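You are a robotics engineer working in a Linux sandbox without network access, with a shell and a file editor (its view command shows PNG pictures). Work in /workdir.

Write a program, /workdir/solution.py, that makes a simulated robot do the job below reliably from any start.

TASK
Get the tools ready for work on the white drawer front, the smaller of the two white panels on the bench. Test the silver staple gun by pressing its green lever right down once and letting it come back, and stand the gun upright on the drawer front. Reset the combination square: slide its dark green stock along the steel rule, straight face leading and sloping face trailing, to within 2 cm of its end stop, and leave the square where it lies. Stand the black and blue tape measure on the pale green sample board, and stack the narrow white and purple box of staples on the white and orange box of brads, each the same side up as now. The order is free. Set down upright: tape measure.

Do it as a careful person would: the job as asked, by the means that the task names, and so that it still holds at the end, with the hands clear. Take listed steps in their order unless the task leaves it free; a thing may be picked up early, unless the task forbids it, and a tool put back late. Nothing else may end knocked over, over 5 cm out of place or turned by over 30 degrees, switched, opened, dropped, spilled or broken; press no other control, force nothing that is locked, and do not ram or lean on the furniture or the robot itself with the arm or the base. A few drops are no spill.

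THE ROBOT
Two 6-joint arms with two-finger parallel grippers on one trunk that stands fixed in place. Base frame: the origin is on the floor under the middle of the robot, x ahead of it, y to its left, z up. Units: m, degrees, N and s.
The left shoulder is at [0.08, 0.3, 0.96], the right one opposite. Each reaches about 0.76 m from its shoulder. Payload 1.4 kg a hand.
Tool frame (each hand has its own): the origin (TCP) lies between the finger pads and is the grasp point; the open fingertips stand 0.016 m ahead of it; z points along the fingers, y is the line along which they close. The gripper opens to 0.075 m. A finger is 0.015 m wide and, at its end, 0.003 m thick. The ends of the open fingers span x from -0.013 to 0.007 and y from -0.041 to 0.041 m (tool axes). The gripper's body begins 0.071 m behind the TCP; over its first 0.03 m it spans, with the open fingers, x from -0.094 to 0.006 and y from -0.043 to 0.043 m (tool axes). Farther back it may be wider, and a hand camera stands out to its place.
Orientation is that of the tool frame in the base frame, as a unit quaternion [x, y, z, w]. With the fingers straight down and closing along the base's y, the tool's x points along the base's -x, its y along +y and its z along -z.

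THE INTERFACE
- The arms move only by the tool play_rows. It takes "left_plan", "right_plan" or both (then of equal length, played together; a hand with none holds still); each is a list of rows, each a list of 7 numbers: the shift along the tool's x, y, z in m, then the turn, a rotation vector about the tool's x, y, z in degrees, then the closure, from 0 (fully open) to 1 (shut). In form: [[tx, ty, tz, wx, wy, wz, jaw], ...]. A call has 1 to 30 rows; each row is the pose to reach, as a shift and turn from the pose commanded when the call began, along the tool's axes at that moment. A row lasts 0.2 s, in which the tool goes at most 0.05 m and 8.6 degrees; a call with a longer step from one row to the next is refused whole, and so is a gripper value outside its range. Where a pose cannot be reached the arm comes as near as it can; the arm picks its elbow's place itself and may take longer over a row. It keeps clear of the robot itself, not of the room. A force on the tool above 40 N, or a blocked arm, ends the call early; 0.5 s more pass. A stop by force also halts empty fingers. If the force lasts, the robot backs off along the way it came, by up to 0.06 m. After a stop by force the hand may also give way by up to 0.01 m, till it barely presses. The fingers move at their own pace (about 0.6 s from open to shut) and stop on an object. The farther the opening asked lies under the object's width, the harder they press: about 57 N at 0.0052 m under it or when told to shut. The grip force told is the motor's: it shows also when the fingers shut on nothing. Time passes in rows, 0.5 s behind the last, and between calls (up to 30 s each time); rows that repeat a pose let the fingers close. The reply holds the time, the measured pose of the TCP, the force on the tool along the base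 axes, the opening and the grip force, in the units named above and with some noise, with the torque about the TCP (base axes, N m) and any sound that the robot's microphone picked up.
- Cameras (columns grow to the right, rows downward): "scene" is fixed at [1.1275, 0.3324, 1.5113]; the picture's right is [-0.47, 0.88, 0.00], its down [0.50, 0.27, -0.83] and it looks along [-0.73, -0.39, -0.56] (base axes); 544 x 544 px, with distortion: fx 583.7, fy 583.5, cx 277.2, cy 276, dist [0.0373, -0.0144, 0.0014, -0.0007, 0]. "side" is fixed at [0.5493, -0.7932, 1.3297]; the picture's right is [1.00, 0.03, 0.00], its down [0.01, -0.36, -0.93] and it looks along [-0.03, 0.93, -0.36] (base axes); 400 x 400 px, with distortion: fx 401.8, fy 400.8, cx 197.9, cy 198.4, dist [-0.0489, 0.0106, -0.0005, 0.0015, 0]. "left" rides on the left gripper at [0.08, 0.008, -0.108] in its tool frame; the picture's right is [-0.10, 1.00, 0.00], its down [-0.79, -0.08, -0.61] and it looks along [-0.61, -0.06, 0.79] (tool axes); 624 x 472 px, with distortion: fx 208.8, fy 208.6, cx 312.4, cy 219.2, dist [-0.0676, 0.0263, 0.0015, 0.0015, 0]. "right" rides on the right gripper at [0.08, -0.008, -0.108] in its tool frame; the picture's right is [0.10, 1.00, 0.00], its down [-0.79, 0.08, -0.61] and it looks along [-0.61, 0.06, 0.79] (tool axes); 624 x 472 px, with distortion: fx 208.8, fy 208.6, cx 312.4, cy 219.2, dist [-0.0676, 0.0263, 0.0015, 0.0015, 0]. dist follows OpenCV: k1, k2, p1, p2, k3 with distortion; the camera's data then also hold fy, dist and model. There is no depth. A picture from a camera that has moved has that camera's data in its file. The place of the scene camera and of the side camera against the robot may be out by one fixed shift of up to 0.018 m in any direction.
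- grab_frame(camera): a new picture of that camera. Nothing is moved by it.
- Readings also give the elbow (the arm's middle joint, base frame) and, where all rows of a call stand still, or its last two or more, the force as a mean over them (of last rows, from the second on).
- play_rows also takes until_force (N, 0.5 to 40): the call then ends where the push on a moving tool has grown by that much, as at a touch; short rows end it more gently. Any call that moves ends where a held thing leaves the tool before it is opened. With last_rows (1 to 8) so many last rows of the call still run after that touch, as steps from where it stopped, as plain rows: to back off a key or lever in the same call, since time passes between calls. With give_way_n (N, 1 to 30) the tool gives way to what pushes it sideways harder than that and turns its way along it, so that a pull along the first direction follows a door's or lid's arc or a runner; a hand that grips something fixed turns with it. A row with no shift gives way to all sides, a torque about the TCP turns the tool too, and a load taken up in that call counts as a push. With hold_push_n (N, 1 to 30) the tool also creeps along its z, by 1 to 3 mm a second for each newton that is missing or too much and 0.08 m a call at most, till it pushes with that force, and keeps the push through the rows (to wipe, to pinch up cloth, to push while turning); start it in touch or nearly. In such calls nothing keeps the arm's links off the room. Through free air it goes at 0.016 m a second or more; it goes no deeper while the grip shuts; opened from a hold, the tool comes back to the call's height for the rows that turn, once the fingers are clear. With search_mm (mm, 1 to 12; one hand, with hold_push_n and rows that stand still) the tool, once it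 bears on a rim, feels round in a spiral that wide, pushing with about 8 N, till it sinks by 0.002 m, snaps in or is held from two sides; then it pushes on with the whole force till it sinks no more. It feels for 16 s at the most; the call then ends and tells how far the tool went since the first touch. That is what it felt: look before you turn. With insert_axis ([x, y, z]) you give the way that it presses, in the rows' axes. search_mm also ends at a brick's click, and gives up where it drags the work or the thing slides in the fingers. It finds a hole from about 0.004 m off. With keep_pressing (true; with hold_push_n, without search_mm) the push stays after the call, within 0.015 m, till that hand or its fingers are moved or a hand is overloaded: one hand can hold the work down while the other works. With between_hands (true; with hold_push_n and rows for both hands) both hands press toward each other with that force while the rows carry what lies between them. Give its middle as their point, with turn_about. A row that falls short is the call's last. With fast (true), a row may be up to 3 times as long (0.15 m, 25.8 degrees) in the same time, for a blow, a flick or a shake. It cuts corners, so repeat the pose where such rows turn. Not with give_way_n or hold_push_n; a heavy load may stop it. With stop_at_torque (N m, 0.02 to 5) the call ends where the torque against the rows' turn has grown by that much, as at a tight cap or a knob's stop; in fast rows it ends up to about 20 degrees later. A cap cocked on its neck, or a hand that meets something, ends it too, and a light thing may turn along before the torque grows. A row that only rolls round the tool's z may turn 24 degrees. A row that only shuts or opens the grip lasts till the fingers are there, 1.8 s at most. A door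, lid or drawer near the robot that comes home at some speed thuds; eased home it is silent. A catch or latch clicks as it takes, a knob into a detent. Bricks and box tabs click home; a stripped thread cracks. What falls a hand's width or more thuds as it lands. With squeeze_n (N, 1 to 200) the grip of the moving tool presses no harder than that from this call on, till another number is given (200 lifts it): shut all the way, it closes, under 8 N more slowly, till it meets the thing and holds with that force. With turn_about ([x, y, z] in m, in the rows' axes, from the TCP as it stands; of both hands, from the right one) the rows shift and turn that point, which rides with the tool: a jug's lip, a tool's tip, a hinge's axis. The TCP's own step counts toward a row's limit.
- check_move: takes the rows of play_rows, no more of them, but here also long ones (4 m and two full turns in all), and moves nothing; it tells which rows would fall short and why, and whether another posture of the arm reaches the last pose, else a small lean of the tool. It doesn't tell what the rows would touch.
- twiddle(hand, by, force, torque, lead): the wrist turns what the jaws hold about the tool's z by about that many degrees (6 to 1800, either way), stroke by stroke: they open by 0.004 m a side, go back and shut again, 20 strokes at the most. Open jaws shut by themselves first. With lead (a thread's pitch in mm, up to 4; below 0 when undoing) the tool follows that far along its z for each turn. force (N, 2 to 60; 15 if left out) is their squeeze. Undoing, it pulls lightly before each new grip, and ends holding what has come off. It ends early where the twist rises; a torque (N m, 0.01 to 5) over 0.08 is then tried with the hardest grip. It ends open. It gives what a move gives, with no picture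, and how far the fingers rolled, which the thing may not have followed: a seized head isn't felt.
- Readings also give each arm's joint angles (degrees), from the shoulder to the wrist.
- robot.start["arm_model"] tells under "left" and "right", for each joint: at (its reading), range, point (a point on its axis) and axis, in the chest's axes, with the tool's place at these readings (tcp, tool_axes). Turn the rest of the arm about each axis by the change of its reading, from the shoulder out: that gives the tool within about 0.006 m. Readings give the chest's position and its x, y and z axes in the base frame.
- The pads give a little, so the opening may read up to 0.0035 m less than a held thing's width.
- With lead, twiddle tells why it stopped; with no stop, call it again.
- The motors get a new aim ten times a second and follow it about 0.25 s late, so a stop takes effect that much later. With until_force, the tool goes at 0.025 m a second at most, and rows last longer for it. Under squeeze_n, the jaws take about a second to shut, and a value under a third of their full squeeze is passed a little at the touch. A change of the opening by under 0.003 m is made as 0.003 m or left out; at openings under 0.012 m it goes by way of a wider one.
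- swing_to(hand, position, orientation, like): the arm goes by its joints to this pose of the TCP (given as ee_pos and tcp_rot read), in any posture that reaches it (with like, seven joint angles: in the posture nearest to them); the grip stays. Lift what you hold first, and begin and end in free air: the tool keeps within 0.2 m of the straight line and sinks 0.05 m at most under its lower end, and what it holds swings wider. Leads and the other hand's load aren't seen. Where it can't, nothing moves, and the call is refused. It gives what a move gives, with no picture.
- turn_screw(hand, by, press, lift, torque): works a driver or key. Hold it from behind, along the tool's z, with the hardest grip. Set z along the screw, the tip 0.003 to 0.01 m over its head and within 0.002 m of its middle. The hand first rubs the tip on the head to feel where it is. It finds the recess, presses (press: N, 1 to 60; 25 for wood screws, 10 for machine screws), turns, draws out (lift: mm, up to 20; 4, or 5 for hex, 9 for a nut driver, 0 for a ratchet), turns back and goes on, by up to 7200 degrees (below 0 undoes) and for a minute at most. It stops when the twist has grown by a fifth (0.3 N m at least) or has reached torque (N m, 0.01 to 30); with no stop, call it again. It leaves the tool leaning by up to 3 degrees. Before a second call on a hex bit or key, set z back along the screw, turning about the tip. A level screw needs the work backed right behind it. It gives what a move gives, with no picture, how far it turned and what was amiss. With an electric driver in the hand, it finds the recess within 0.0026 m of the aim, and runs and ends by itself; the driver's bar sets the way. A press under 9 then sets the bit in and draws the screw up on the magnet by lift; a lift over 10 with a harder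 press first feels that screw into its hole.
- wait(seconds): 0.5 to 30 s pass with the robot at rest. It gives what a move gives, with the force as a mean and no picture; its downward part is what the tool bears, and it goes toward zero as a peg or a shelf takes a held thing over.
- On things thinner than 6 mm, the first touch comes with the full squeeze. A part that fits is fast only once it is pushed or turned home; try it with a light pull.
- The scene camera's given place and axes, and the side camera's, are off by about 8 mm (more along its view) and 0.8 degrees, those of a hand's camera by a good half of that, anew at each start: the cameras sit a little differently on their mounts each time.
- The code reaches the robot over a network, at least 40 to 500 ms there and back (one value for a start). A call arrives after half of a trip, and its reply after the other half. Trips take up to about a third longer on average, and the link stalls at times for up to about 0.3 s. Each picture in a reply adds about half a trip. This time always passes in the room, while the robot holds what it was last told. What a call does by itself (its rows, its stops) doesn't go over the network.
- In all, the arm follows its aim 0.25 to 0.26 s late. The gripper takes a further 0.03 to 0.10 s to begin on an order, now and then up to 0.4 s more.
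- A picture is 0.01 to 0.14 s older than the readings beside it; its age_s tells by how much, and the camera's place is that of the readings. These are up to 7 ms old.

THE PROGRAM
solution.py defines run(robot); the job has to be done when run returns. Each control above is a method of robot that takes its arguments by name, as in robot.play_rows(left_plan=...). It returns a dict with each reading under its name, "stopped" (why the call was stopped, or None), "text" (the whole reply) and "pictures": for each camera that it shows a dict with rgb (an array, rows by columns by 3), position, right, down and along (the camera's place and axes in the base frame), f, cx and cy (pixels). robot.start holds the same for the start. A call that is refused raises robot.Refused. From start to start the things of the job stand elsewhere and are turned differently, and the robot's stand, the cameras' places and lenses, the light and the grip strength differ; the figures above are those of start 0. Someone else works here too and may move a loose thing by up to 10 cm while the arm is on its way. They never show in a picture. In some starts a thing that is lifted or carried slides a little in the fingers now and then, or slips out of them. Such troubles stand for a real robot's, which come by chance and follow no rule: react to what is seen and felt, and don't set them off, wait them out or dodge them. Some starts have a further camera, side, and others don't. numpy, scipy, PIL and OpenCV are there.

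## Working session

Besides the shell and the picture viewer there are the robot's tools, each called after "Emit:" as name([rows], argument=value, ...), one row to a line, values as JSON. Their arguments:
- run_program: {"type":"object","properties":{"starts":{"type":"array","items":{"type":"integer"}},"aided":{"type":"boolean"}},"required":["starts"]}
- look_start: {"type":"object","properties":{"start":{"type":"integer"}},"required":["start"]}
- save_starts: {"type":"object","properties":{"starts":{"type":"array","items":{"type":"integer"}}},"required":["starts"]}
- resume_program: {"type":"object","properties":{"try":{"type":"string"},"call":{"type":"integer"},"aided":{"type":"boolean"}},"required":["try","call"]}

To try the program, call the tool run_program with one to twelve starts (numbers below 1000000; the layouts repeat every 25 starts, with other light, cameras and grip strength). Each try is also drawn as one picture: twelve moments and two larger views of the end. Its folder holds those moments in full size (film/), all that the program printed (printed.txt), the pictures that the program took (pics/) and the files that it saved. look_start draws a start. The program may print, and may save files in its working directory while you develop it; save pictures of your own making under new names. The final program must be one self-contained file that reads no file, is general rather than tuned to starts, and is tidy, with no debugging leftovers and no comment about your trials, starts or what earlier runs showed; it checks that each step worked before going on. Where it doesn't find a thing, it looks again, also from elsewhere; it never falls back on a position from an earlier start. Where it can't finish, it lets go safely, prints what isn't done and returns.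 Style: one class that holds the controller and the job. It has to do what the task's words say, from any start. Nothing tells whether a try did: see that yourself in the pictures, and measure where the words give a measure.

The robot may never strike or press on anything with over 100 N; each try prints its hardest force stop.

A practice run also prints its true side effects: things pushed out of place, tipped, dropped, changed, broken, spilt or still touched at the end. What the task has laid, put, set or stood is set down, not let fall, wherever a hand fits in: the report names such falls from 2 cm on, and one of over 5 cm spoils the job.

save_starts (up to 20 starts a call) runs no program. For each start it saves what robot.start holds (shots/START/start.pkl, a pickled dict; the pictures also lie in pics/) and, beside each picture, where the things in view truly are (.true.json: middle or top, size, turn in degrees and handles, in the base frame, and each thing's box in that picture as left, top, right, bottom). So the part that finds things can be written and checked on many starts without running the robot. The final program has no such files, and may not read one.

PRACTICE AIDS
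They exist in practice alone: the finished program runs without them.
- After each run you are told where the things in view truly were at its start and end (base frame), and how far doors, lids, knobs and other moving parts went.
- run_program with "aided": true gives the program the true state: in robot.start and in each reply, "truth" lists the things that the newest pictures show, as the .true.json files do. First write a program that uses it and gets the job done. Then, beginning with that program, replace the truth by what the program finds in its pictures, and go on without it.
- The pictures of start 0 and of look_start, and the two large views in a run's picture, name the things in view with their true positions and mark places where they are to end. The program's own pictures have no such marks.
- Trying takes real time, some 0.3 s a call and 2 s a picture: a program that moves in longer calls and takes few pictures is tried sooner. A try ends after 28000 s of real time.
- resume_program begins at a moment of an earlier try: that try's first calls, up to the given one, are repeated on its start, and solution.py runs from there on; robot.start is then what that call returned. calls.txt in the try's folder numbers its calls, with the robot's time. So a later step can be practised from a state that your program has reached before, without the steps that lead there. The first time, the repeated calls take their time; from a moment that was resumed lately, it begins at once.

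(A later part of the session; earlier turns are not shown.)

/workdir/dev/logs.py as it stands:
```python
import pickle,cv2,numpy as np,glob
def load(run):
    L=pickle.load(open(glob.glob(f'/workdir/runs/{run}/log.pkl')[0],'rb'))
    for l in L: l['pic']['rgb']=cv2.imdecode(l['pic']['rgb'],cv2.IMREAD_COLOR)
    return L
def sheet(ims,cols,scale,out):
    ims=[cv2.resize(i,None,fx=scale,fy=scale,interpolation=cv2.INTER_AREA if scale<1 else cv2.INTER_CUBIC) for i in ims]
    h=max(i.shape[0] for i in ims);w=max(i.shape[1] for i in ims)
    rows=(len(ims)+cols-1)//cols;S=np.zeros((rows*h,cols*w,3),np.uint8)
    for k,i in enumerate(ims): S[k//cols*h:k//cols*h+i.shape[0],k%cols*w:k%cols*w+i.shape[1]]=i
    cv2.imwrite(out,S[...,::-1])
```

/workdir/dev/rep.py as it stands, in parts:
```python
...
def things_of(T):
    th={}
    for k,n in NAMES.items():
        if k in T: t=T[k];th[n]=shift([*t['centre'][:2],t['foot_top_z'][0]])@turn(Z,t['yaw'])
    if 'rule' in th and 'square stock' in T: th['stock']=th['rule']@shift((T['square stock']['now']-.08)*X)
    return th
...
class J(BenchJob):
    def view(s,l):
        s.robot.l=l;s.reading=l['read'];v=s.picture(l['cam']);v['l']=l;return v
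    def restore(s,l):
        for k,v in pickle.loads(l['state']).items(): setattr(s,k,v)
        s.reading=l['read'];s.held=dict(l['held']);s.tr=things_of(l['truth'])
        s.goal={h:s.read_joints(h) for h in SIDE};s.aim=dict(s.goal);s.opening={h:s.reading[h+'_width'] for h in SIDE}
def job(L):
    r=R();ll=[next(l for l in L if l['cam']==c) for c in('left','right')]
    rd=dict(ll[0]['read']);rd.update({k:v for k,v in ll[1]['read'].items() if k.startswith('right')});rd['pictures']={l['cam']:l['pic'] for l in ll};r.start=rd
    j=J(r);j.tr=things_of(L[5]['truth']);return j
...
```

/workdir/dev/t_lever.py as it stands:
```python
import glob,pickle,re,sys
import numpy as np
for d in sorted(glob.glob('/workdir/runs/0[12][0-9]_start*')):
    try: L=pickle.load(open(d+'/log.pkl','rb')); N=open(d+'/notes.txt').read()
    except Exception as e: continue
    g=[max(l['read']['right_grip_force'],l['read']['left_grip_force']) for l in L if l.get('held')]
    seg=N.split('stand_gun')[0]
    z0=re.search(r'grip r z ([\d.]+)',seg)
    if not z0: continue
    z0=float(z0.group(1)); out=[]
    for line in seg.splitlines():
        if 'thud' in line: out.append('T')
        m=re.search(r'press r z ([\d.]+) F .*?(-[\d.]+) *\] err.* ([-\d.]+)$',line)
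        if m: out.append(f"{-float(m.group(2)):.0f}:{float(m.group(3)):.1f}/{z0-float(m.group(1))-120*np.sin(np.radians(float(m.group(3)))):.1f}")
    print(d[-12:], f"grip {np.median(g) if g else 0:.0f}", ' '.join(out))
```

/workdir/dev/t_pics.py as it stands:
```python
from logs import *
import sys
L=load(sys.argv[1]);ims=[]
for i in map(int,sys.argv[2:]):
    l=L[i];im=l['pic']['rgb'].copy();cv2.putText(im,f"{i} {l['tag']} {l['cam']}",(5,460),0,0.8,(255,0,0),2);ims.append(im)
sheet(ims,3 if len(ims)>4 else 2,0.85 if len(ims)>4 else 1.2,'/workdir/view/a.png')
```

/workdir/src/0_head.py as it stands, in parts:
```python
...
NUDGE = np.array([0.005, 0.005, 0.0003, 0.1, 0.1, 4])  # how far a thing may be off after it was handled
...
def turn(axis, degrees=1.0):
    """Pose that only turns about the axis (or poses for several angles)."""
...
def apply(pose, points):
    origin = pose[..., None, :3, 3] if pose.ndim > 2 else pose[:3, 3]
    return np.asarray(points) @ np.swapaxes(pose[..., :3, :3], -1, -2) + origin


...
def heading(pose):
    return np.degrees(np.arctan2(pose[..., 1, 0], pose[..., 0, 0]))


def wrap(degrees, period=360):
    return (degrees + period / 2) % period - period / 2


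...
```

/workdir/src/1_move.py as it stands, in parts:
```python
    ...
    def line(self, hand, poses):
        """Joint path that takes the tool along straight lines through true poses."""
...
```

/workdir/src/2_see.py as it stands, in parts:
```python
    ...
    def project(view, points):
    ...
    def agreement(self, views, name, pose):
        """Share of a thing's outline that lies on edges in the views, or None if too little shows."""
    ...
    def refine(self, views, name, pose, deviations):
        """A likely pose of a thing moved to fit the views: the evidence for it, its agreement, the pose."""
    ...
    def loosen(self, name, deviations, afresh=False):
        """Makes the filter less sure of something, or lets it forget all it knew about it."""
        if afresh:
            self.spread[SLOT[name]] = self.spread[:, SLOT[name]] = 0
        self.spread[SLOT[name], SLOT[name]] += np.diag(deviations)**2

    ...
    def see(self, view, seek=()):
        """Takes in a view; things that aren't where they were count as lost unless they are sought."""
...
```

```bash
cd /workdir; echo == 106; awk '/stand_gun/{f=1} /stand_tape/{f=0} f' runs/025_start106/notes.txt | head -24 | cut -c1-200; grep "JUMP\|SLID" runs/025_start106/notes.txt | grep -v combination | cut -c1-170; echo == 113;  awk '/stand_tape/{f=1} /stack_boxes/{f=0} f' runs/025_start113/notes.txt | head -22 | cut -c1-200; echo == 102;  awk '/stand_tape/{f=1} /stack_boxes/{f=0} f' runs/025_start102/notes.txt | head -14 | cut -c1-200; grep "JUMP\|SLID" runs/025*/notes.txt | grep -v "combination\|start106" | cut -c1-170
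```

```text
== 106
 155.4 stand_gun
 163.9   look#24 gun step [ 1.9 -1.9 -1. ] [ 0.3  0.1 -0.3] at [ -8.6 -58.  108. ] | gun 0.73 fro 0.97 bra 0.97 tap 0.70 
 166.6   look#25 gun step [-1.9 -1.  -0.2] [-0.1  0.1 -0.1] at [-14.1 -33.7  97.6] | gun 0.91 bra 0.87 tap 0.46 
 169.2   look#26 gun step [ 2.  -4.2 -0.6] [  0.1  -0.1 -12. ] at [-14.5  12.9  91.2] | gun 0.56 
 174.6   grip r z 105.4 F [0. 0. 0.] err [ 0.2 -0.6  0.1] defl [ 0.2 -0.5  0.5 -0.7 -0.5 -0.1] Fz 1.5 w 0.0074 [0.53, -0.14, 0.942] -92.0 t0 -0.0
 182.8 JUMP staple gun [ 77. -11. -35.] yaw 3.0 tilt 90 R [0.715, -0.028, 0.988] L [0.321, 0.3, 1.104]
 182.8   grip r z 111.6 F [0. 0. 0.] err [-1.3  2.2  9.6] defl [ 0.  -1.4 -0.4 -0.1  0.3 -0.7] Fz 2.9 w 0.0365 [0.763, -0.058, 0.913] -99.0 t90 -0.0
 212.8   search gun 0.50 False
 212.8   search gun 0.50 False
 212.8 survey#27 (0,) 4s sta 0.94 sto 0.86 fro 0.88 bra 0.90 tap 0.79 boa 1.00 rul 0.88 gun 0.00 {'gun'} gun [-64.1 -42.6] boa [ 3.7 -4.6] fro [ 3.5 -5.4] rul [ 5.6 -4. ] tap [ 4.2 -4.3] sta [ 4.7 -3.
 236.1   search gun 0.50 False
 236.1   search gun 0.50 False
 236.1 survey#33 (14,) 4s sta 0.92 sto 0.80 fro 0.91 bra 0.96 tap 0.77 boa 1.00 rul 0.86 gun 0.00 {'gun'} gun [-63.7   3.4] boa [ 3.8 -5. ] fro [ 3.5 -5.1] rul [ 5.7 -3.9] tap [ 4.  -4.4] sta [ 4.6 -4
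 256.9   search gun 0.50 False
 256.9   search tape 0.65 True
 256.9   search gun 0.50 False
 256.9 survey#39 (-18,) 5s sta 0.93 sto 0.87 fro 0.90 bra 0.99 tap 0.66 boa 1.00 rul 0.85 gun 0.02 {'gun'} gun [-64.1 -42.6] boa [ 3.7 -4.1] fro [ 3.5 -5.2] rul [ 5.4 -4.3] tap [ 4.8 -2.9] sta [ 4.9 -
 182.8 JUMP staple gun [ 77. -11. -35.] yaw 3.0 tilt 90 R [0.715, -0.028, 0.988] L [0.321, 0.3, 1.104]
== 113
 140.0 stand_tape
 140.0 transfer tape board right tilt -15 open 0.07 h 0.037 turn -16 lift 0.042
 146.8   look#24 tape step [ 0.9 -1.4 -2.5] [ 0.3 -0.4  0.3] at [16.5 -2.2 93.9] | fro 1.00 bra 0.95 tap 0.76 boa 1.00 rul 1.00 
 148.7   look#25 tape step [ 3.1  0.2 -0.4] [0.1 0.1 0.6] at [11.  -0.6 67.1] | fro 1.00 bra 0.77 tap 0.63 boa 0.93 rul 1.00 
 150.8   look#26 tape step [-0.4  0.   0.3] [-0.  -0.   0.5] at [-1.9 -0.  36.4] | bra 0.23 tap 0.63 boa 1.00 rul 1.00 {'brads'}
 152.9   grip r z 35.9 F [0. 0. 0.] err [-0.1 -0.4 -0.9] defl [-0.2 -0.7 -0.3  0.1  0.1 -0.1] Fz 0.1 w 0.0317 [0.43, -0.14, 0.913] -90.0 t0 
 154.3   move r z 37.1 F [0.  0.  2.5] err [-0.5  1.  -2.8] defl [ 0.   1.4  1.  -0.2 -0.9  0.1] Fz -4.6 w 0.0317 [0.429, -0.139, 0.914] -91.0 t0 
 156.2   move r z 81.7 F [0.  0.  2.5] err [0.3 0.8 3.8] defl [ 0.1  0.8  0.8  0.  -1.1  0.2] Fz -2.9 w 0.0314 [0.43, -0.133, 0.915] -90.0 t0 
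 156.2 SLID [-10.3  -0.3  39. ]
 156.2   look#27 board step [-0.2 -0.6 -0.5] [-0.1 -0.  -0. ] at [ -98.4 -101.    81.1] | fro 1.00 bra 0.65 boa 1.00 rul 1.00 {'brads'}
 158.9   move r z 116.8 F [0.  0.  2.5] err [ 1.1 -0.9 -1.4] defl [ 0.1  0.7  0.2  0.5 -1.3 -0.1] Fz -1.6 w 0.0314 [0.455, -0.158, 0.95] -93.0 t1 
 158.9   look#28 board step [-1.2 -0.7 -0.1] [0.  0.1 0.3] at [-73.8 -74.7 116.7] | fro 1.00 bra 0.95 boa 1.00 rul 1.00 
 160.9 HALT stopped in row 5 (right hand): the held thing left the tool; the commanded pose is now the measured one
 162.6   move r z 126.6 F [0. 0. 0.] err [-0.   0.2 -0. ] defl [ 0.  0. -0. -0. -0.  0.] Fz 0.3 w 0.0 [0.411, -0.17, 0.896] -99.0 t90 
 162.6 FAILED stopped in row 5 (right hand): the held thing left the tool; the commanded pose is now the measured one
 187.5   search tape 0.50 False
 187.5   search tape 0.50 False
 187.5 survey#29 (0,) 4s sta 0.89 fro 1.00 sto 0.88 bra 0.94 boa 1.00 rul 0.93 gun 0.96 tap 0.01 {'tape'} gun [ 3.9 -3.2] boa [ 1.9 -0.5] fro [ 0.4 -0.2] rul [ 2.8 -0.4] tap [ 73.7 -13.5] sta [ 2.3 -0
 211.4   search tape 0.50 False
 211.4   search tape 0.50 False
 211.4 survey#35 (14,) 4s sta 0.91 fro 0.99 sto 0.87 bra 0.95 boa 1.00 rul 0.94 gun 0.89 tap 0.00 {'tape'} gun [ 3.8 -2. ] boa [ 2.  -0.7] fro [ 0.1 -0.8] rul [ 2.7 -0.7] tap [ 73.7 -13.5] sta [ 2.5 -
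 232.5   search tape 0.50 False
== 102
 169.3 stand_tape
 169.3 transfer tape board right tilt -38 open 0.07 h 0.037 turn -1 lift 0.027
 176.8   look#24 tape step [ 2.5 -0.8 -3.1] [ 0.1 -0.6  0.2] at [40.8 -1.6 83.4] | sta 1.00 fro 1.00 bra 0.86 tap 0.70 boa 1.00 rul 0.82 
 179.3   look#25 tape step [-0.1 -0.1  0. ] [ 0.1 -0.1  0. ] at [20.3 -0.4 63.9] | sta 0.98 fro 1.00 bra 0.52 tap 0.69 boa 0.95 rul 0.82 
 181.8   look#26 tape step [-0.6 -0.5 -0.4] [ 0.2 -0.1  0.3] at [-1.4 -0.8 36.2] | sta 0.90 fro 1.00 tap 0.66 boa 0.99 rul 0.85 
 184.2   grip r z 35.5 F [0. 0. 0.] err [ 0.  -0.3 -1.3] defl [-0.1 -0.6 -0.4  0.2  0.1  0.1] Fz 2.6 w 0.0469 [0.43, -0.09, 0.913] -90.0 t1 
 186.2   grip r z 35.4 F [0. 0. 0.] err [-0.1 -0.4 -1.5] defl [-0.2 -0.5 -0.4  0.3  0.1 -0. ] Fz 1.3 w 0.0701 [0.43, -0.09, 0.913] -90.0 t1 
 186.2 FAILED the fingers didn't close on the tape
 215.0 survey#27 (0,) 2s sta 0.93 sto 0.86 fro 0.99 bra 0.92 tap 0.82 boa 0.99 rul 0.87 gun 0.98  gun [ 6.4 -5.3] boa [ 5.3 -2.9] fro [ 4.5 -3.3] rul [ 6.6 -2.1] tap [ 5.3 -3.4] sta [ 5.4 -2.8] bra [ 
 215.0 stand_tape
 215.0 transfer tape board right tilt -30 open 0.07 h 0.037 turn -0 lift 0.027
 222.0   look#33 tape step [ 1.9 -0.6 -2.7] [ 0.4 -0.5  0. ] at [33.3 -1.2 87.9] | sta 0.97 fro 1.00 bra 0.88 tap 0.68 boa 1.00 rul 0.89 
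 224.4   look#34 tape step [-0.4  0.  -0.7] [ 0.1 -0.1  0.2] at [14.9 -1.1 64.2] | sta 0.90 fro 1.00 bra 0.60 tap 0.78 boa 0.99 rul 0.88 
 226.9   look#35 tape step [ 0.8  0.2 -0.1] [ 0.  -0.1  0.3] at [-1.  -0.6 35.6] | sta 1.00 fro 1.00 bra 0.07 tap 0.66 boa 1.00 rul 0.92 {'brads'}
runs/025_start102/notes.txt: 237.5 SLID [-6.7  0.  11.9]
runs/025_start113/notes.txt: 156.2 SLID [-10.3  -0.3  39. ]
```

View /workdir/runs/025_start106/film.png

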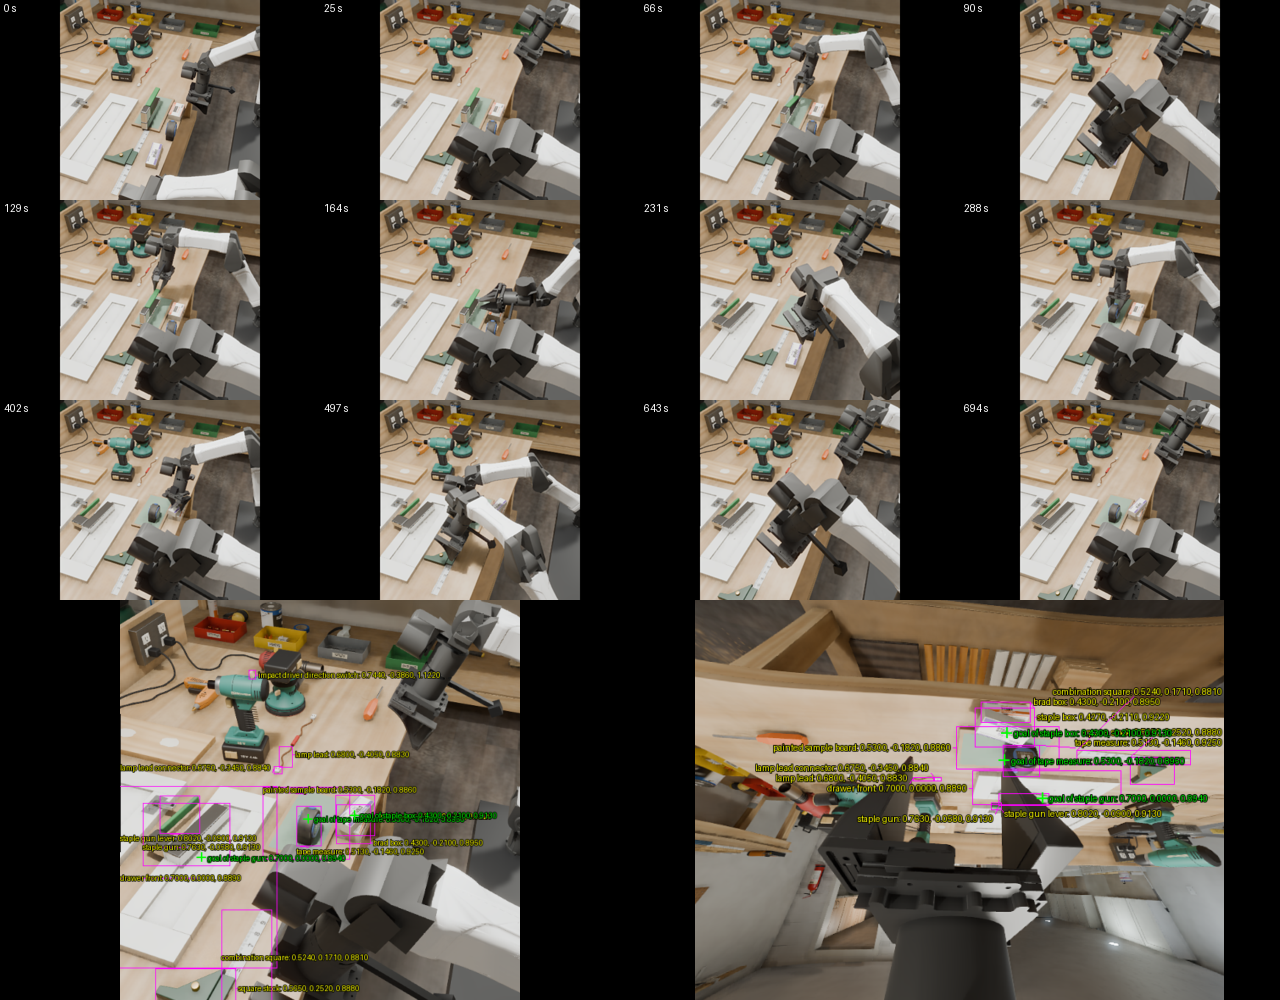

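```bash
cd /workdir; awk '/test_gun/{f=1} /stand_gun/{f=0} f' runs/025_start106/notes.txt | grep -v "survey\|look#" | cut -c1-170; sed -i 's/0\[12\]\[0-9\]_start/025_start/' dev/t_lever.py; python3 dev/t_lever.py; cd dev; python3 t_pics.py 025_start106 24 25 26
```

```text
  25.3 test_gun
  46.2   grip r z 113.3 F [0. 0. 0.] err [ 0.   0.  -0.8] defl [ 0.1 -0.2 -0.1  0.1  0.1 -0. ] Fz -0.3 w 0.0223 [0.53, -0.15, 0.942] -90.0 t0 -0.0
  54.3   press r z 82.0 F [  0.    3.9 -21.5] err [-3.7  2.   0.1] defl [-1.6 -6.5 -4.3 -4.4  4.1  0.2] Fz 18.8 w 0.0223 [0.529, -0.149, 0.942] -90.0 t1 13.5
  55.5   press r z 78.0 F [  0.    4.6 -23. ] err [-5.1  1.9 -1. ] defl [-1.8 -7.  -4.3 -4.6  4.5  0.3] Fz 22.1 w 0.0223 [0.529, -0.149, 0.942] -91.0 t1 14.5
  56.7   press r z 75.6 F [  0.    5.2 -24. ] err [-5.2  2.4 -0.4] defl [-1.9 -7.3 -4.8 -4.6  4.8  0.5] Fz 22.7 w 0.0223 [0.529, -0.148, 0.942] -91.0 t0 15.6
  57.9   press r z 74.1 F [  0.    5.7 -25. ] err [-5.8  3.   0.5] defl [-2.  -8.  -4.6 -5.   4.9  0.6] Fz 23.4 w 0.0223 [0.529, -0.148, 0.942] -91.0 t1 16.2
  59.1   press r z 72.0 F [  0.    6.2 -26. ] err [-5.4  3.5 -0. ] defl [-2.2 -7.9 -5.4 -4.8  5.6  0.6] Fz 25.5 w 0.0223 [0.529, -0.148, 0.942] -91.0 t0 17.1
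  60.3   press r z 68.3 F [  0.    6.7 -27. ] err [-5.9  4.  -1.7] defl [-2.3 -8.3 -5.3 -5.1  5.9  0.7] Fz 25.6 w 0.0223 [0.529, -0.147, 0.942] -91.0 t0 17.7
  61.5   press r z 65.0 F [  0.    7.6 -28. ] err [-5.9  4.1 -1.3] defl [-2.5 -8.8 -5.8 -5.   6.1  1. ] Fz 28.1 w 0.0226 [0.529, -0.147, 0.942] -91.0 t0 18.0
  62.7   press r z 64.4 F [  0.    8.4 -29. ] err [-5.8  3.9  1.3] defl [-2.9 -9.4 -6.5 -4.7  6.9  0.8] Fz 29.6 w 0.0226 [0.53, -0.146, 0.942] -91.0 t0 18.0
  63.9   press r z 64.2 F [  0.    8.8 -30. ] err [-6.1  4.2  1.8] defl [-3.  -9.8 -6.2 -5.4  7.2  0.9] Fz 30.4 w 0.0226 [0.53, -0.146, 0.942] -91.0 t0 18.0
  65.1   press r z 64.2 F [  0.    9.1 -31. ] err [-6.3  4.5  2. ] defl [-3.1 -9.6 -6.2 -5.7  7.6  0.9] Fz 28.8 w 0.0226 [0.53, -0.145, 0.942] -91.0 t0 18.0
  66.3   press r z 64.3 F [  0.    9.4 -32. ] err [-6.4  4.9  2. ] defl [-3.2 -9.6 -6.1 -6.2  8.   1.1] Fz 28.6 w 0.0226 [0.529, -0.145, 0.942] -91.0 t0 18.0
  70.7   move r z 112.6 F [0. 0. 0.] err [-1.4  6.8  1.3] defl [-0.1 -0.4  0.1  0.2  2.5  0.4] Fz 0.8 w 0.0221 [0.529, -0.144, 0.942] -91.0 t0 -0.0
  72.3   grip r z 109.5 F [0. 0. 0.] err [-0.2  1.4 -1.9] defl [-0.  -0.5  0.7 -0.3  0.4  0.4] Fz -0.2 w 0.0602 [0.53, -0.144, 0.942] -91.0 t0 -0.0
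  97.0 test_gun
 109.5   grip r z 112.7 F [0. 0. 0.] err [-0.2 -0.1 -1.4] defl [-0.1 -0.9  0.3 -0.3  0.  -0.1] Fz 3.8 w 0.0223 [0.529, -0.144, 0.942] -91.0 t0 -0.0
 117.5   press r z 81.9 F [  0.1   3.9 -21.5] err [-3.8  0.7  0.5] defl [-1.6 -6.4 -4.7 -4.4  3.3  0.3] Fz 18.9 w 0.0223 [0.529, -0.143, 0.942] -91.0 t1 13.0
 118.8   press r z 78.3 F [  0.1   4.5 -23. ] err [-4.9  1.  -0.6] defl [-1.8 -7.  -4.7 -4.8  3.7  0.5] Fz 21.8 w 0.0223 [0.529, -0.143, 0.942] -92.0 t1 13.9
 120.0   press r z 75.6 F [  0.1   5.  -24. ] err [-5.1  1.5 -0.8] defl [-2.  -7.2 -5.  -4.9  4.4  0.5] Fz 23.3 w 0.0223 [0.529, -0.142, 0.942] -92.0 t1 15.2
 121.2   press r z 72.8 F [  0.1   5.7 -25. ] err [-5.7  1.8 -0.7] defl [-2.2 -7.8 -4.7 -5.4  4.8  0.7] Fz 23.5 w 0.0223 [0.529, -0.142, 0.942] -92.0 t1 16.3
 122.4   press r z 70.8 F [  0.1   6.3 -26. ] err [-5.4  2.2  0. ] defl [-2.2 -8.  -5.4 -5.2  4.8  0.9] Fz 24.3 w 0.0223 [0.529, -0.142, 0.942] -92.0 t1 16.9
 123.6 TEXT ['heard: thud']
 123.6   press r z 66.1 F [  0.1   6.8 -27. ] err [-5.3  2.8 -2.7] defl [-2.3 -8.1 -5.5 -5.7  5.2  1.1] Fz 25.2 w 0.0226 [0.529, -0.141, 0.942] -92.0 t0 17.6
 125.0   press r z 64.0 F [  0.2   7.9 -28. ] err [-5.6  2.7 -0.1] defl [-2.6 -8.9 -6.  -5.4  5.4  1.1] Fz 27.4 w 0.0226 [0.529, -0.141, 0.942] -92.0 t0 18.0
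 129.0   move r z 112.1 F [0. 0. 0.] err [-1.4  4.   1.4] defl [-0.2 -0.6  0.3  0.2  1.9  0.4] Fz 0.4 w 0.0223 [0.529, -0.14, 0.942] -92.0 t1 -0.0
 130.6   grip r z 111.4 F [0. 0. 0.] err [-0.5  1.1  0.6] defl [-0.1 -0.5  0.   0.2  0.5  0.2] Fz 0.0 w 0.0602 [0.529, -0.14, 0.942] -92.0 t0 -0.0
025_start100 grip 57 22:13.6/5.0 23:14.5/6.7 24:15.9/6.6 25:16.9/7.1 T 26:17.8/7.8 27:18.0/11.5
025_start101 grip 56 22:13.6/5.2 23:15.1/5.7 24:16.1/6.0 25:17.0/6.2 26:17.4/6.6 27:17.8/9.7 28:18.0/12.0 29:18.0/12.6 30:18.0/12.8 31:18.0/13.0 32:18.0/13.1 22:13.3/5.7 23:14.5/6.4 24:15.4/6.3 25:16.3/6.6 26:16.7/7.7 T 27:17.7/8.6 28:18.0/11.9
025_start102 grip 59 22:13.7/3.8 23:14.8/4.7 24:15.4/4.9 25:16.1/5.2 26:16.8/8.0 T 27:18.0/10.3 28:18.0/10.4
025_start106 grip 51 22:13.5/3.3 23:14.5/5.3 24:15.6/5.4 25:16.2/5.7 26:17.1/6.0 27:17.7/8.5 28:18.0/11.2 29:18.0/11.8 30:18.0/12.0 31:18.0/12.0 32:18.0/11.9 22:13.0/4.4 23:13.9/6.2 24:15.2/6.2 25:16.3/6.8 26:16.9/7.6 T 27:17.6/10.9 28:18.0/12.2
025_start108 grip 59 22:14.3/4.4 23:15.6/4.6 24:16.5/5.1 25:17.1/6.9 T 26:18.0/9.5 27:18.0/9.8
025_start110 grip 51 22:13.7/6.0 23:15.0/6.3 24:16.2/6.4 25:16.6/6.8 T 26:17.2/7.3 27:17.9/7.9
025_start112 grip 51 22:13.0/5.1 23:14.7/5.4 24:15.7/5.9 25:16.5/7.2 T 26:17.4/10.3 27:18.0/11.1
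025_start113 grip 53 22:12.9/5.0 23:14.6/6.2 24:16.0/6.6 T 25:17.8/7.3 26:18.0/11.5
025_start114 grip 60 22:14.0/5.4 23:15.2/6.0 24:16.3/6.1 25:17.0/6.3 T 26:17.9/7.1 27:18.0/11.3
025_start115 grip 55 22:13.7/5.8 23:15.0/7.5 24:16.6/8.1 T 25:18.0/9.1 26:18.0/13.3
025_start119 grip 52 22:14.2/7.7 23:15.9/8.2 24:16.8/8.5 T 25:17.9/9.1 26:18.0/14.4
025_start120 grip 60 22:13.5/8.2 23:15.0/8.7 24:15.9/8.9 25:16.8/9.5 T 26:17.5/12.2 27:18.0/14.9
```

```bash
cd /workdir/dev; cat t_pics.py; cat rep.py; grep -h "look#.* gun step" ../runs/02[35]*/notes.txt | awk '{print}' | grep -E "at \[ ?-?[0-9]{1,2}\.[0-9 ] +[ -]?[0-9]{1,2}\.[0-9 ] +9[0-9]" | grep -v "at \[ 7\|at \[ 8\|at \[7\|at \[8" | grep -v " -[23][0-9]\." | cut -c1-130
```

```text
from logs import *
import sys
L=load(sys.argv[1]);ims=[]
for i in map(int,sys.argv[2:]):
    l=L[i];im=l['pic']['rgb'].copy();cv2.putText(im,f"{i} {l['tag']} {l['cam']}",(5,460),0,0.8,(255,0,0),2);ims.append(im)
sheet(ims,3 if len(ims)>4 else 2,0.85 if len(ims)>4 else 1.2,'/workdir/view/a.png')
import os
os.environ['OMP_NUM_THREADS']=os.environ['OPENBLAS_NUM_THREADS']='1'
"""replay logged pictures through the perception"""
import sys,time,numpy as np,cv2,pickle
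sys.path.insert(0,'/workdir/dev')
from logs import *
ns={};exec(''.join(open(f'/workdir/src/{f}.py').read() for f in('0_head','1_move','2_see','3_job')),ns)
globals().update({k:v for k,v in ns.items() if not k.startswith('__')})
np.set_printoptions(precision=1,suppress=True,linewidth=220)
NAMES={"staple gun":"gun","painted sample board":"board","drawer front":"front","combination square":"rule","tape measure":"tape","staple box":"staples","brad box":"brads"}
def things_of(T):
    th={}
    for k,n in NAMES.items():
        if k in T: t=T[k];th[n]=shift([*t['centre'][:2],t['foot_top_z'][0]])@turn(Z,t['yaw'])
    if 'rule' in th and 'square stock' in T: th['stock']=th['rule']@shift((T['square stock']['now']-.08)*X)
    return th
class R:
    def grab_frame(s,camera): return dict(pictures={camera:s.l['pic']})
class J(BenchJob):
    def view(s,l):
        s.robot.l=l;s.reading=l['read'];v=s.picture(l['cam']);v['l']=l;return v
    def restore(s,l):
        for k,v in pickle.loads(l['state']).items(): setattr(s,k,v)
        s.reading=l['read'];s.held=dict(l['held']);s.tr=things_of(l['truth'])
        s.goal={h:s.read_joints(h) for h in SIDE};s.aim=dict(s.goal);s.opening={h:s.reading[h+'_width'] for h in SIDE}
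def job(L):
    r=R();ll=[next(l for l in L if l['cam']==c) for c in('left','right')]
    rd=dict(ll[0]['read']);rd.update({k:v for k,v in ll[1]['read'].items() if k.startswith('right')});rd['pictures']={l['cam']:l['pic'] for l in ll};r.start=rd
    j=J(r);j.tr=things_of(L[5]['truth']);return j
def errors(j):
    """errors after the best rigid 2-D alignment"""
    ns=[n for n in j.things if n in j.tr and n not in j.lost];a=np.array([j.things[n][:2,3] for n in ns]);b=np.array([j.tr[n][:2,3] for n in ns])
    yaw=np.median([wrap(heading(j.things[n])-heading(j.tr[n]),180) for n in ns]);Rm=turn(Z,-yaw)[:2,:2];d=(a-a.mean(0))@Rm.T+a.mean(0)-b;m=np.median(d,0)
    return f'all {m*1000} {yaw:.1f} | '+' '.join(f"{n[:3]} {1000*np.linalg.norm(e-m):.1f}/{1000*(j.things[n][2,3]-j.tr[n][2,3]):.0f}/{wrap(heading(j.things[n])-heading(j.tr[n])-yaw,180 if n in('front','board','rule','tape') else 360):.1f}" for n,e in zip(ns,d))+f' lost {j.lost or ""}'
def fmt(j,V): return ' '.join(f'{k[:3]} {v:.2f}' for k,v in ((k,j.agreement(V,k,p)) for k,p in j.things.items()) if v is not None)
def draw(j,v,sc=2,box=None):
    im=cv2.resize(v['rgb'],None,fx=sc,fy=sc,interpolation=cv2.INTER_CUBIC)
    j.place_camera(v)
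    for n,p in j.things.items():
        o=j.outline(v,n,p)
        if len(o['points'])<2: continue
        off,cl=j.edge_offsets(o,3)
        for u,r,c in zip(o['pixels'],off,cl): cv2.circle(im,tuple(np.round((u+.5)*sc-.5).astype(int)),1,(0,0,255) if c>.5 and abs(r)<1.5 else (255,0,0),-1)
    return im if box is None else im[box[1]*sc:box[3]*sc,box[0]*sc:box[2]*sc]
  99.9   look#17 gun step [ 0.1 -1.5  0.7] [ 0.1  0.  -0.1] at [-7.8 15.8 92.8] | gun 0.85 
 100.2   look#17 gun step [-0.5 -0.8 -0.8] [0.  0.  0.6] at [-9.1 17.2 91.2] | gun 0.68 
 109.8   look#17 gun step [ 0.6 -0.9 -0.3] [0.  0.  0.4] at [-7.2 16.8 92.2] | gun 0.76 
 103.5   look#17 gun step [-0.5 -1.3  0.2] [0.  0.1 0.5] at [-10.7  15.7  91.6] | gun 0.81 
 114.8   look#17 gun step [ 0.2 -0.4  0.6] [-0.1  0.   0.7] at [-11.5  16.3  92.8] | gun 0.72 boa 1.00 
  97.8   look#17 gun step [-0.5 -0.8  0.1] [0.  0.1 0.5] at [-18.2  16.6  91.8] | gun 0.79 
 113.9   look#17 gun step [-0.4 -0.8  0.7] [-0.  -0.   0.3] at [-9.3 16.9 92.7] | gun 0.67 
 101.2   look#17 gun step [ 0.6 -0.8  0.3] [-0.  -0.   0.4] at [-10.1  16.1  92. ] | gun 0.65 
  99.8   look#17 gun step [-2.  -1.3 -0. ] [-0.   0.1  0.9] at [-18.6  16.5  91.6] | gun 0.65 boa 0.66 
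 173.4   look#26 gun step [-0.4 -0.9 -0.2] [-0.   0.1  0.5] at [-10.2  17.6  92.3] | gun 0.73 boa 1.00 
 125.8   look#17 gun step [ 0.  -0.5 -0.4] [-0.   0.1  0.5] at [-16.5  17.8  91.7] | gun 0.61 
 169.2   look#26 gun step [ 2.  -4.2 -0.6] [  0.1  -0.1 -12. ] at [-14.5  12.9  91.2] | gun 0.56 
 107.8   look#17 gun step [-0.  -0.1  1.2] [ 0.  -0.1 -0.6] at [-9.8 18.1 93.9] | gun 0.86 
 119.7   look#17 gun step [ 0.2 -2.  -0.9] [ 0.  0. -0.] at [-2.9 15.8 91.7] | gun 0.85 {'tape'}
 121.5   look#17 gun step [-0.4 -1.1  0.4] [-0.   0.   0.4] at [-10.3  16.   92.8] | gun 0.69 
  99.3   look#17 gun step [-0.9 -1.1  0.1] [-0.   0.   0.4] at [-17.7  16.8  93.1] | gun 0.78 
  97.5   look#17 gun step [-0.9 -2.6  0.9] [0.  0.  0.1] at [-12.9  14.9  92.8] | gun 0.81 
 120.6   look#17 gun step [-0.7 -1.4  0. ] [-0.1 -0.   0.3] at [-16.3  16.6  96. ] | gun 0.84 
 101.9   look#17 gun step [-0.4 -2.2  0.3] [ 0.  -0.   0.7] at [-11.   16.2  92.4] | gun 0.70 
 103.8   look#17 gun step [-0.7 -0.7  0.6] [-0.   0.   0.5] at [-10.5  17.3  92.4] | gun 0.79 boa 1.00 
```

View /workdir/view/a.png

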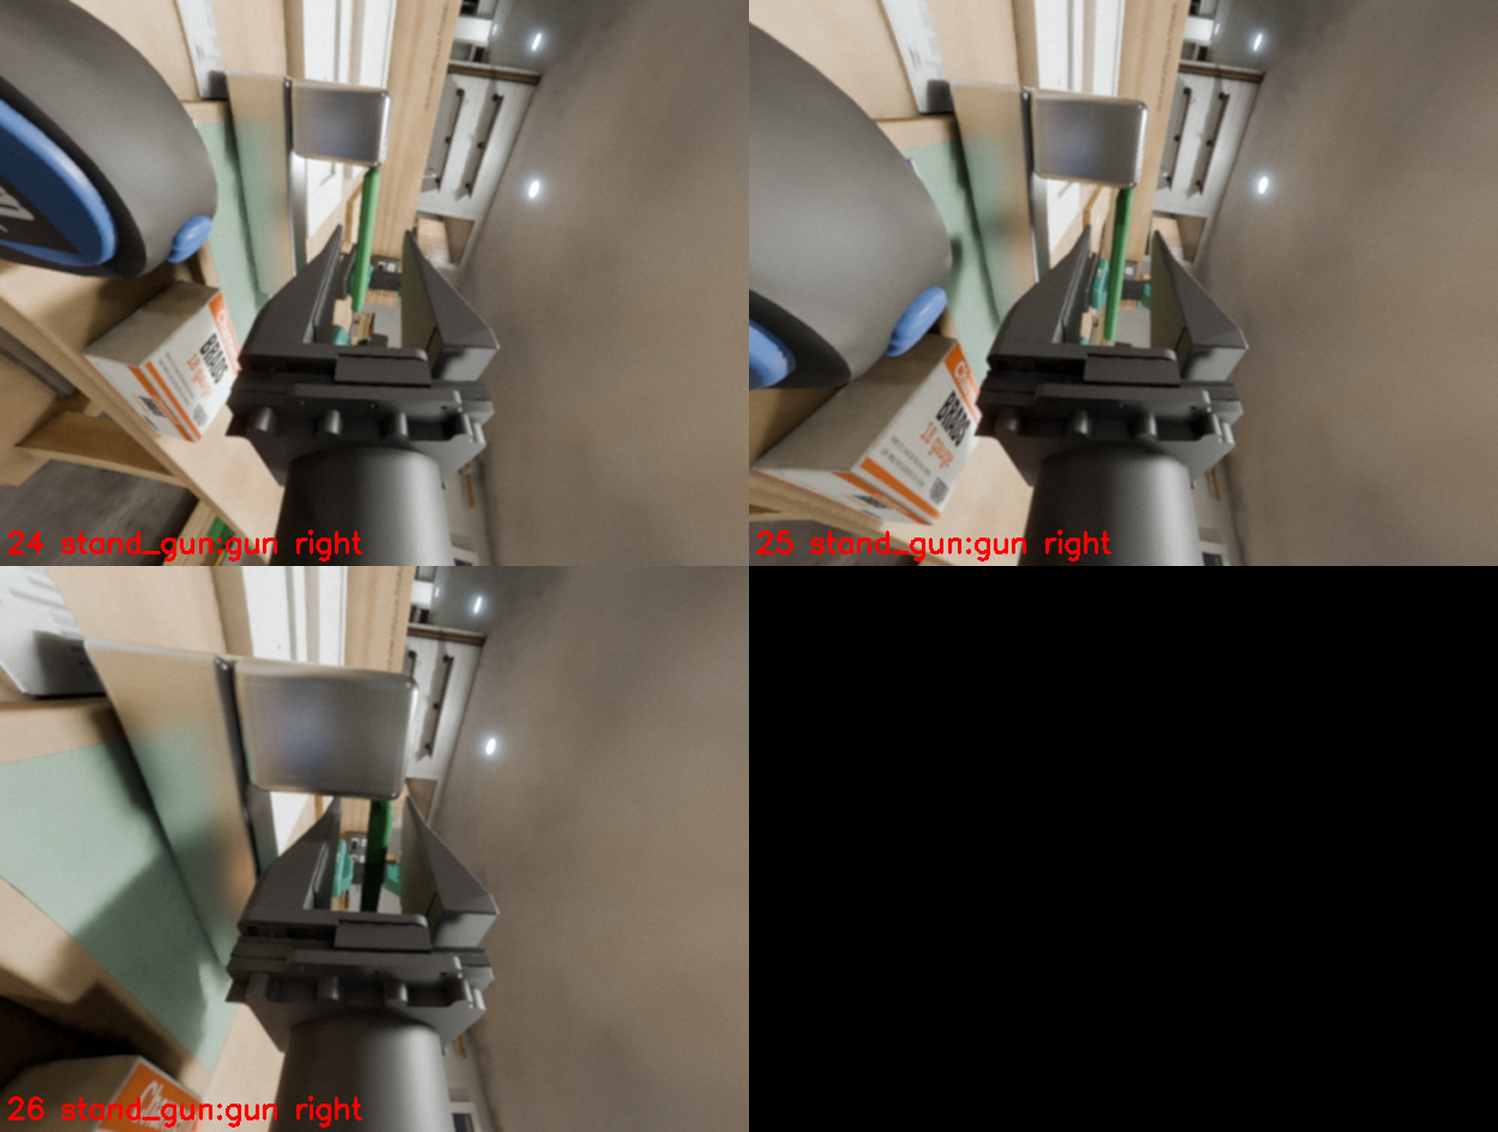

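```bash
cd /workdir/dev; cat > t_insp.py <<'E'
from rep import *
import glob
for d in sorted(glob.glob('/workdir/runs/02[35]_start*')):
    L=load(d.split('/')[-1]); j=job(L)
    for i,l in enumerate(L):
        if ':' not in l['tag']: continue
        name=l['tag'].split(':')[1]; j.restore(l); v=j.view(l)
        j.loosen(name,NUDGE/5); j.see(v)
        a=j.agreement([v],name,j.things[name])
        if a is not None and a<0.5:
            p=j.refine([v],name,j.things[name],NUDGE)[-1]; b=j.agreement([v],name,p) or 0
            print(d[-12:],i,l['tag'],f"{a:.2f} -> {b:.2f}",(p-j.things[name])[:3,3]*1000,f"{wrap(heading(p)-heading(j.things[name])):.1f}", 'TAKEN' if b>max(.6,a+.15) else '')
E
python3 t_insp.py; cd ..; for d in runs/02[35]_*; do echo -n "${d:5} "; awk '/stand_gun/{f=1} /survey/{f=0} f' $d/notes.txt | grep "grip r" | head -2 | sed -E 's/.*z ([0-9.]+) F.*err (\[[^]]*\]).*Fz ([-0-9.]+) w ([0-9.]+) (.*) [-0-9.]+$/\1 \2 \3 \4 \5/' | tr '\n' '|' | cut -c1-150; echo; done | grep .
```

```text
/023_start41 45 stack_boxes:brads 0.43 -> 0.54 [ 2.6 -6.1 -0. ] 3.3 
/023_start67 38 stack_boxes:staples 0.20 -> 0.28 [1.1 0.6 0.1] 4.4 
025_start106 26 stand_gun:gun 0.41 -> 0.41 [ 4.3 -0.6  0.1] 11.5 
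025_start106 46 stand_tape:tape 0.46 -> 0.58 [-1.5 -1.3  0.7] 0.7 
023_start41 105.6 [ 0.7 -0.2  0.6] 0.0 0.0078 [0.53, -0.147, 0.942] -91.0 t0|105.2 [-1.3 -1.1  2.7] 2.1 0.036 [0.688, -0.074, 0.941] -92.0 t0|
023_start53 105.1 [ 0.7  0.3 -0.1] 0.4 0.0073 [0.58, -0.198, 0.942] -90.0 t0|103.7 [-0.6 -0.7  2.1] 2.2 0.0364 [0.737, -0.1, 0.941] -89.0 t0|
023_start54 104.8 [-0.2 -0.7 -0.1] 1.1 0.0081 [0.581, -0.197, 0.942] -91.0 t0|105.3 [-0.7 -0.7  3.9] -0.8 0.0361 [0.74, -0.123, 0.941] -90.0 t0|
023_start57 105.9 [0.4 1.2 0.7] 1.2 0.0076 [0.58, -0.147, 0.942] -90.0 t0|107.3 [ 0.6 -2.6  4.7] -1.1 0.0356 [0.741, -0.062, 0.941] -89.0 t0|
023_start59 105.2 [-1.   0.6 -0.7] 1.0 0.008 [0.53, -0.097, 0.942] -90.0 t0|104.3 [-0.5  1.   2.4] 2.1 0.036 [0.707, -0.063, 0.941] -87.0 t0|
023_start61 104.6 [-0.3  1.  -0.6] 1.0 0.0078 [0.53, -0.197, 0.942] -91.0 t0|103.5 [ 0.  -1.5  2.3] 2.1 0.0357 [0.689, -0.125, 0.941] -90.0 t0|
023_start67 106.2 [-0.7 -0.3  0.3] -0.8 0.008 [0.53, -0.145, 0.942] -91.0 t0|99.6 [-0.3 -1.8 -3.4] 1.6 0.036 [0.691, -0.05, 0.941] -91.0 t0|
023_start68 105.4 [ 0.3 -0.2  0.2] 1.5 0.0078 [0.53, -0.146, 0.942] -90.0 t0|105.1 [-0.3 -2.5  3. ] 0.8 0.0355 [0.689, -0.049, 0.941] -90.0 t0|
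025_start100 105.3 [ 0.7 -0.1  0.1] 0.3 0.0078 [0.53, -0.096, 0.942] -91.0 t0|104.9 [-0.6  0.4  2.9] 0.3 0.0356 [0.712, 0.013, 0.941] -85.0 t0|
025_start101 104.9 [ 0.8  0.4 -0.1] 2.7 0.0078 [0.53, -0.139, 0.942] -92.0 t0|105.4 [-0.2  1.5  3.7] -0.3 0.0359 [0.705, -0.083, 0.941] -91.0 t0|
025_start102 104.7 [ 0.5  0.1 -0.2] -0.1 0.0078 [0.53, -0.146, 0.942] -91.0 t0|103.5 [0.4 0.2 2.2] 1.4 0.0358 [0.696, -0.073, 0.941] -90.0 t0|
025_start106 105.4 [ 0.2 -0.6  0.1] 1.5 0.0074 [0.53, -0.14, 0.942] -92.0 t0|111.6 [-1.3  2.2  9.6] 2.9 0.0365 [0.763, -0.058, 0.913] -99.0 t90|
025_start108 105.0 [ 0.2 -0.5 -1.2] -0.2 0.0078 [0.53, -0.147, 0.942] -90.0 t0|104.0 [-0.3 -1.1  2.1] 3.0 0.0359 [0.692, -0.049, 0.941] -91.0 t0|
025_start110 105.0 [ 0.7 -0.3 -0.3] 0.5 0.0076 [0.53, -0.146, 0.942] -91.0 t0|105.5 [ 1.4 -2.6  4.1] -0.1 0.0357 [0.693, -0.051, 0.941] -90.0 t0|
025_start112 105.1 [-0.4 -0.  -0.1] 0.5 0.0077 [0.53, -0.095, 0.942] -91.0 t0|103.6 [-0.1 -2.2  1.8] 2.4 0.0357 [0.691, -0.002, 0.941] -90.0 t0|
025_start113 104.7 [ 0.2  0.2 -0.5] 1.9 0.0079 [0.53, -0.196, 0.942] -90.0 t0|106.4 [ 0.2 -2.8  4.9] 0.4 0.0356 [0.707, -0.129, 0.941] -90.0 t0|
025_start114 105.0 [-0.5  0.2 -0. ] 1.0 0.0077 [0.53, -0.146, 0.942] -91.0 t0|103.3 [-0.5 -1.2  1.4] 2.3 0.0358 [0.712, -0.06, 0.941] -83.0 t0|
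025_start115 105.0 [ 0.7 -0.9  0. ] 1.3 0.0078 [0.53, -0.197, 0.942] -91.0 t0|105.8 [-0.7  0.3  3.7] 0.2 0.0359 [0.686, -0.177, 0.941] -90.0 t0|
025_start119 104.8 [ 1.4 -0.4 -0.6] 2.5 0.0077 [0.58, -0.197, 0.942] -91.0 t0|104.8 [-0.5  0.9  3.1] 2.4 0.0357 [0.739, -0.097, 0.941] -89.0 t0|
025_start120 105.1 [ 0.4 -1.4 -0.8] 0.1 0.008 [0.58, -0.147, 0.942] -91.0 t0|106.0 [ 0.5 -3.1  4.2] 0.5 0.0357 [0.743, -0.052, 0.941] -90.0 t0|
```

```bash
cd /workdir/dev; cat > t_flat.py <<'E'
from rep import *
L=load(sys.argv[1]);j=job(L);ims=[]
for i in map(int,sys.argv[2:]):
    l=L[i];j.restore(L[i+1] if i>5 else L[6]);v=j.view(l);j.see(v)
    g=np.stack(np.meshgrid(np.arange(-.24,.24,.0004),np.arange(.09,-.09,-.0004),[.019]),-1)[:,:,0]
    px=j.project(v,apply(j.things['front'],g)).astype(np.float32)
    im=cv2.remap(v['rgb'],px[...,0],px[...,1],cv2.INTER_CUBIC)
    for y in range(-70,71,10): cv2.line(im,(590,int((90-y)/.4)),(610 if y else 640,int((90-y)/.4)),(255,0,0),1)
    ims.append(im)
cv2.imwrite('/workdir/view/a.png',np.vstack(ims)[...,::-1])
E
python3 t_flat.py 025_start119 19 20; python3 - <<'E'
from rep import *
import glob
for d in sorted(glob.glob('/workdir/runs/02[35]_start*')):
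    L=load(d.split('/')[-1]); t=things_of(L[-1]['truth']); f=t['front']@turn(Z,180*(t['front'][1,0]>0)); r=np.linalg.inv(f)@t['gun']
    print(d[-3:], r[:2,3]*1000, round(heading(r)), end=' | ')
E
```

```text
t41 [ 74. -12.] -2 | t53 [ 50. -13.] 1 | t54 [ 73. -10.] 0 | t57 [49.9 -7.9] 0 | t59 [ 44.7 -10.6] 1 | t61 [ 75. -11.] 0 | t67 [50. -9.] -1 | t68 [ 49. -11.] 0 | 100 [ 48.4 -10.4] 1 | 101 [ 45.4 -10.4] 1 | 102 [73. -4.] 0 | 106 [58. 63.] -9 | 108 [49. -8.] -1 | 110 [51. -7.] 0 | 112 [52. -9.] 0 | 113 [51. -7.] 0 | 114 [ 51.2 -10.4] 1 | 115 [47.1 -8.2] 1 | 119 [ 47. -11.] 1 | 120 [52. -7.] 0 | 
```

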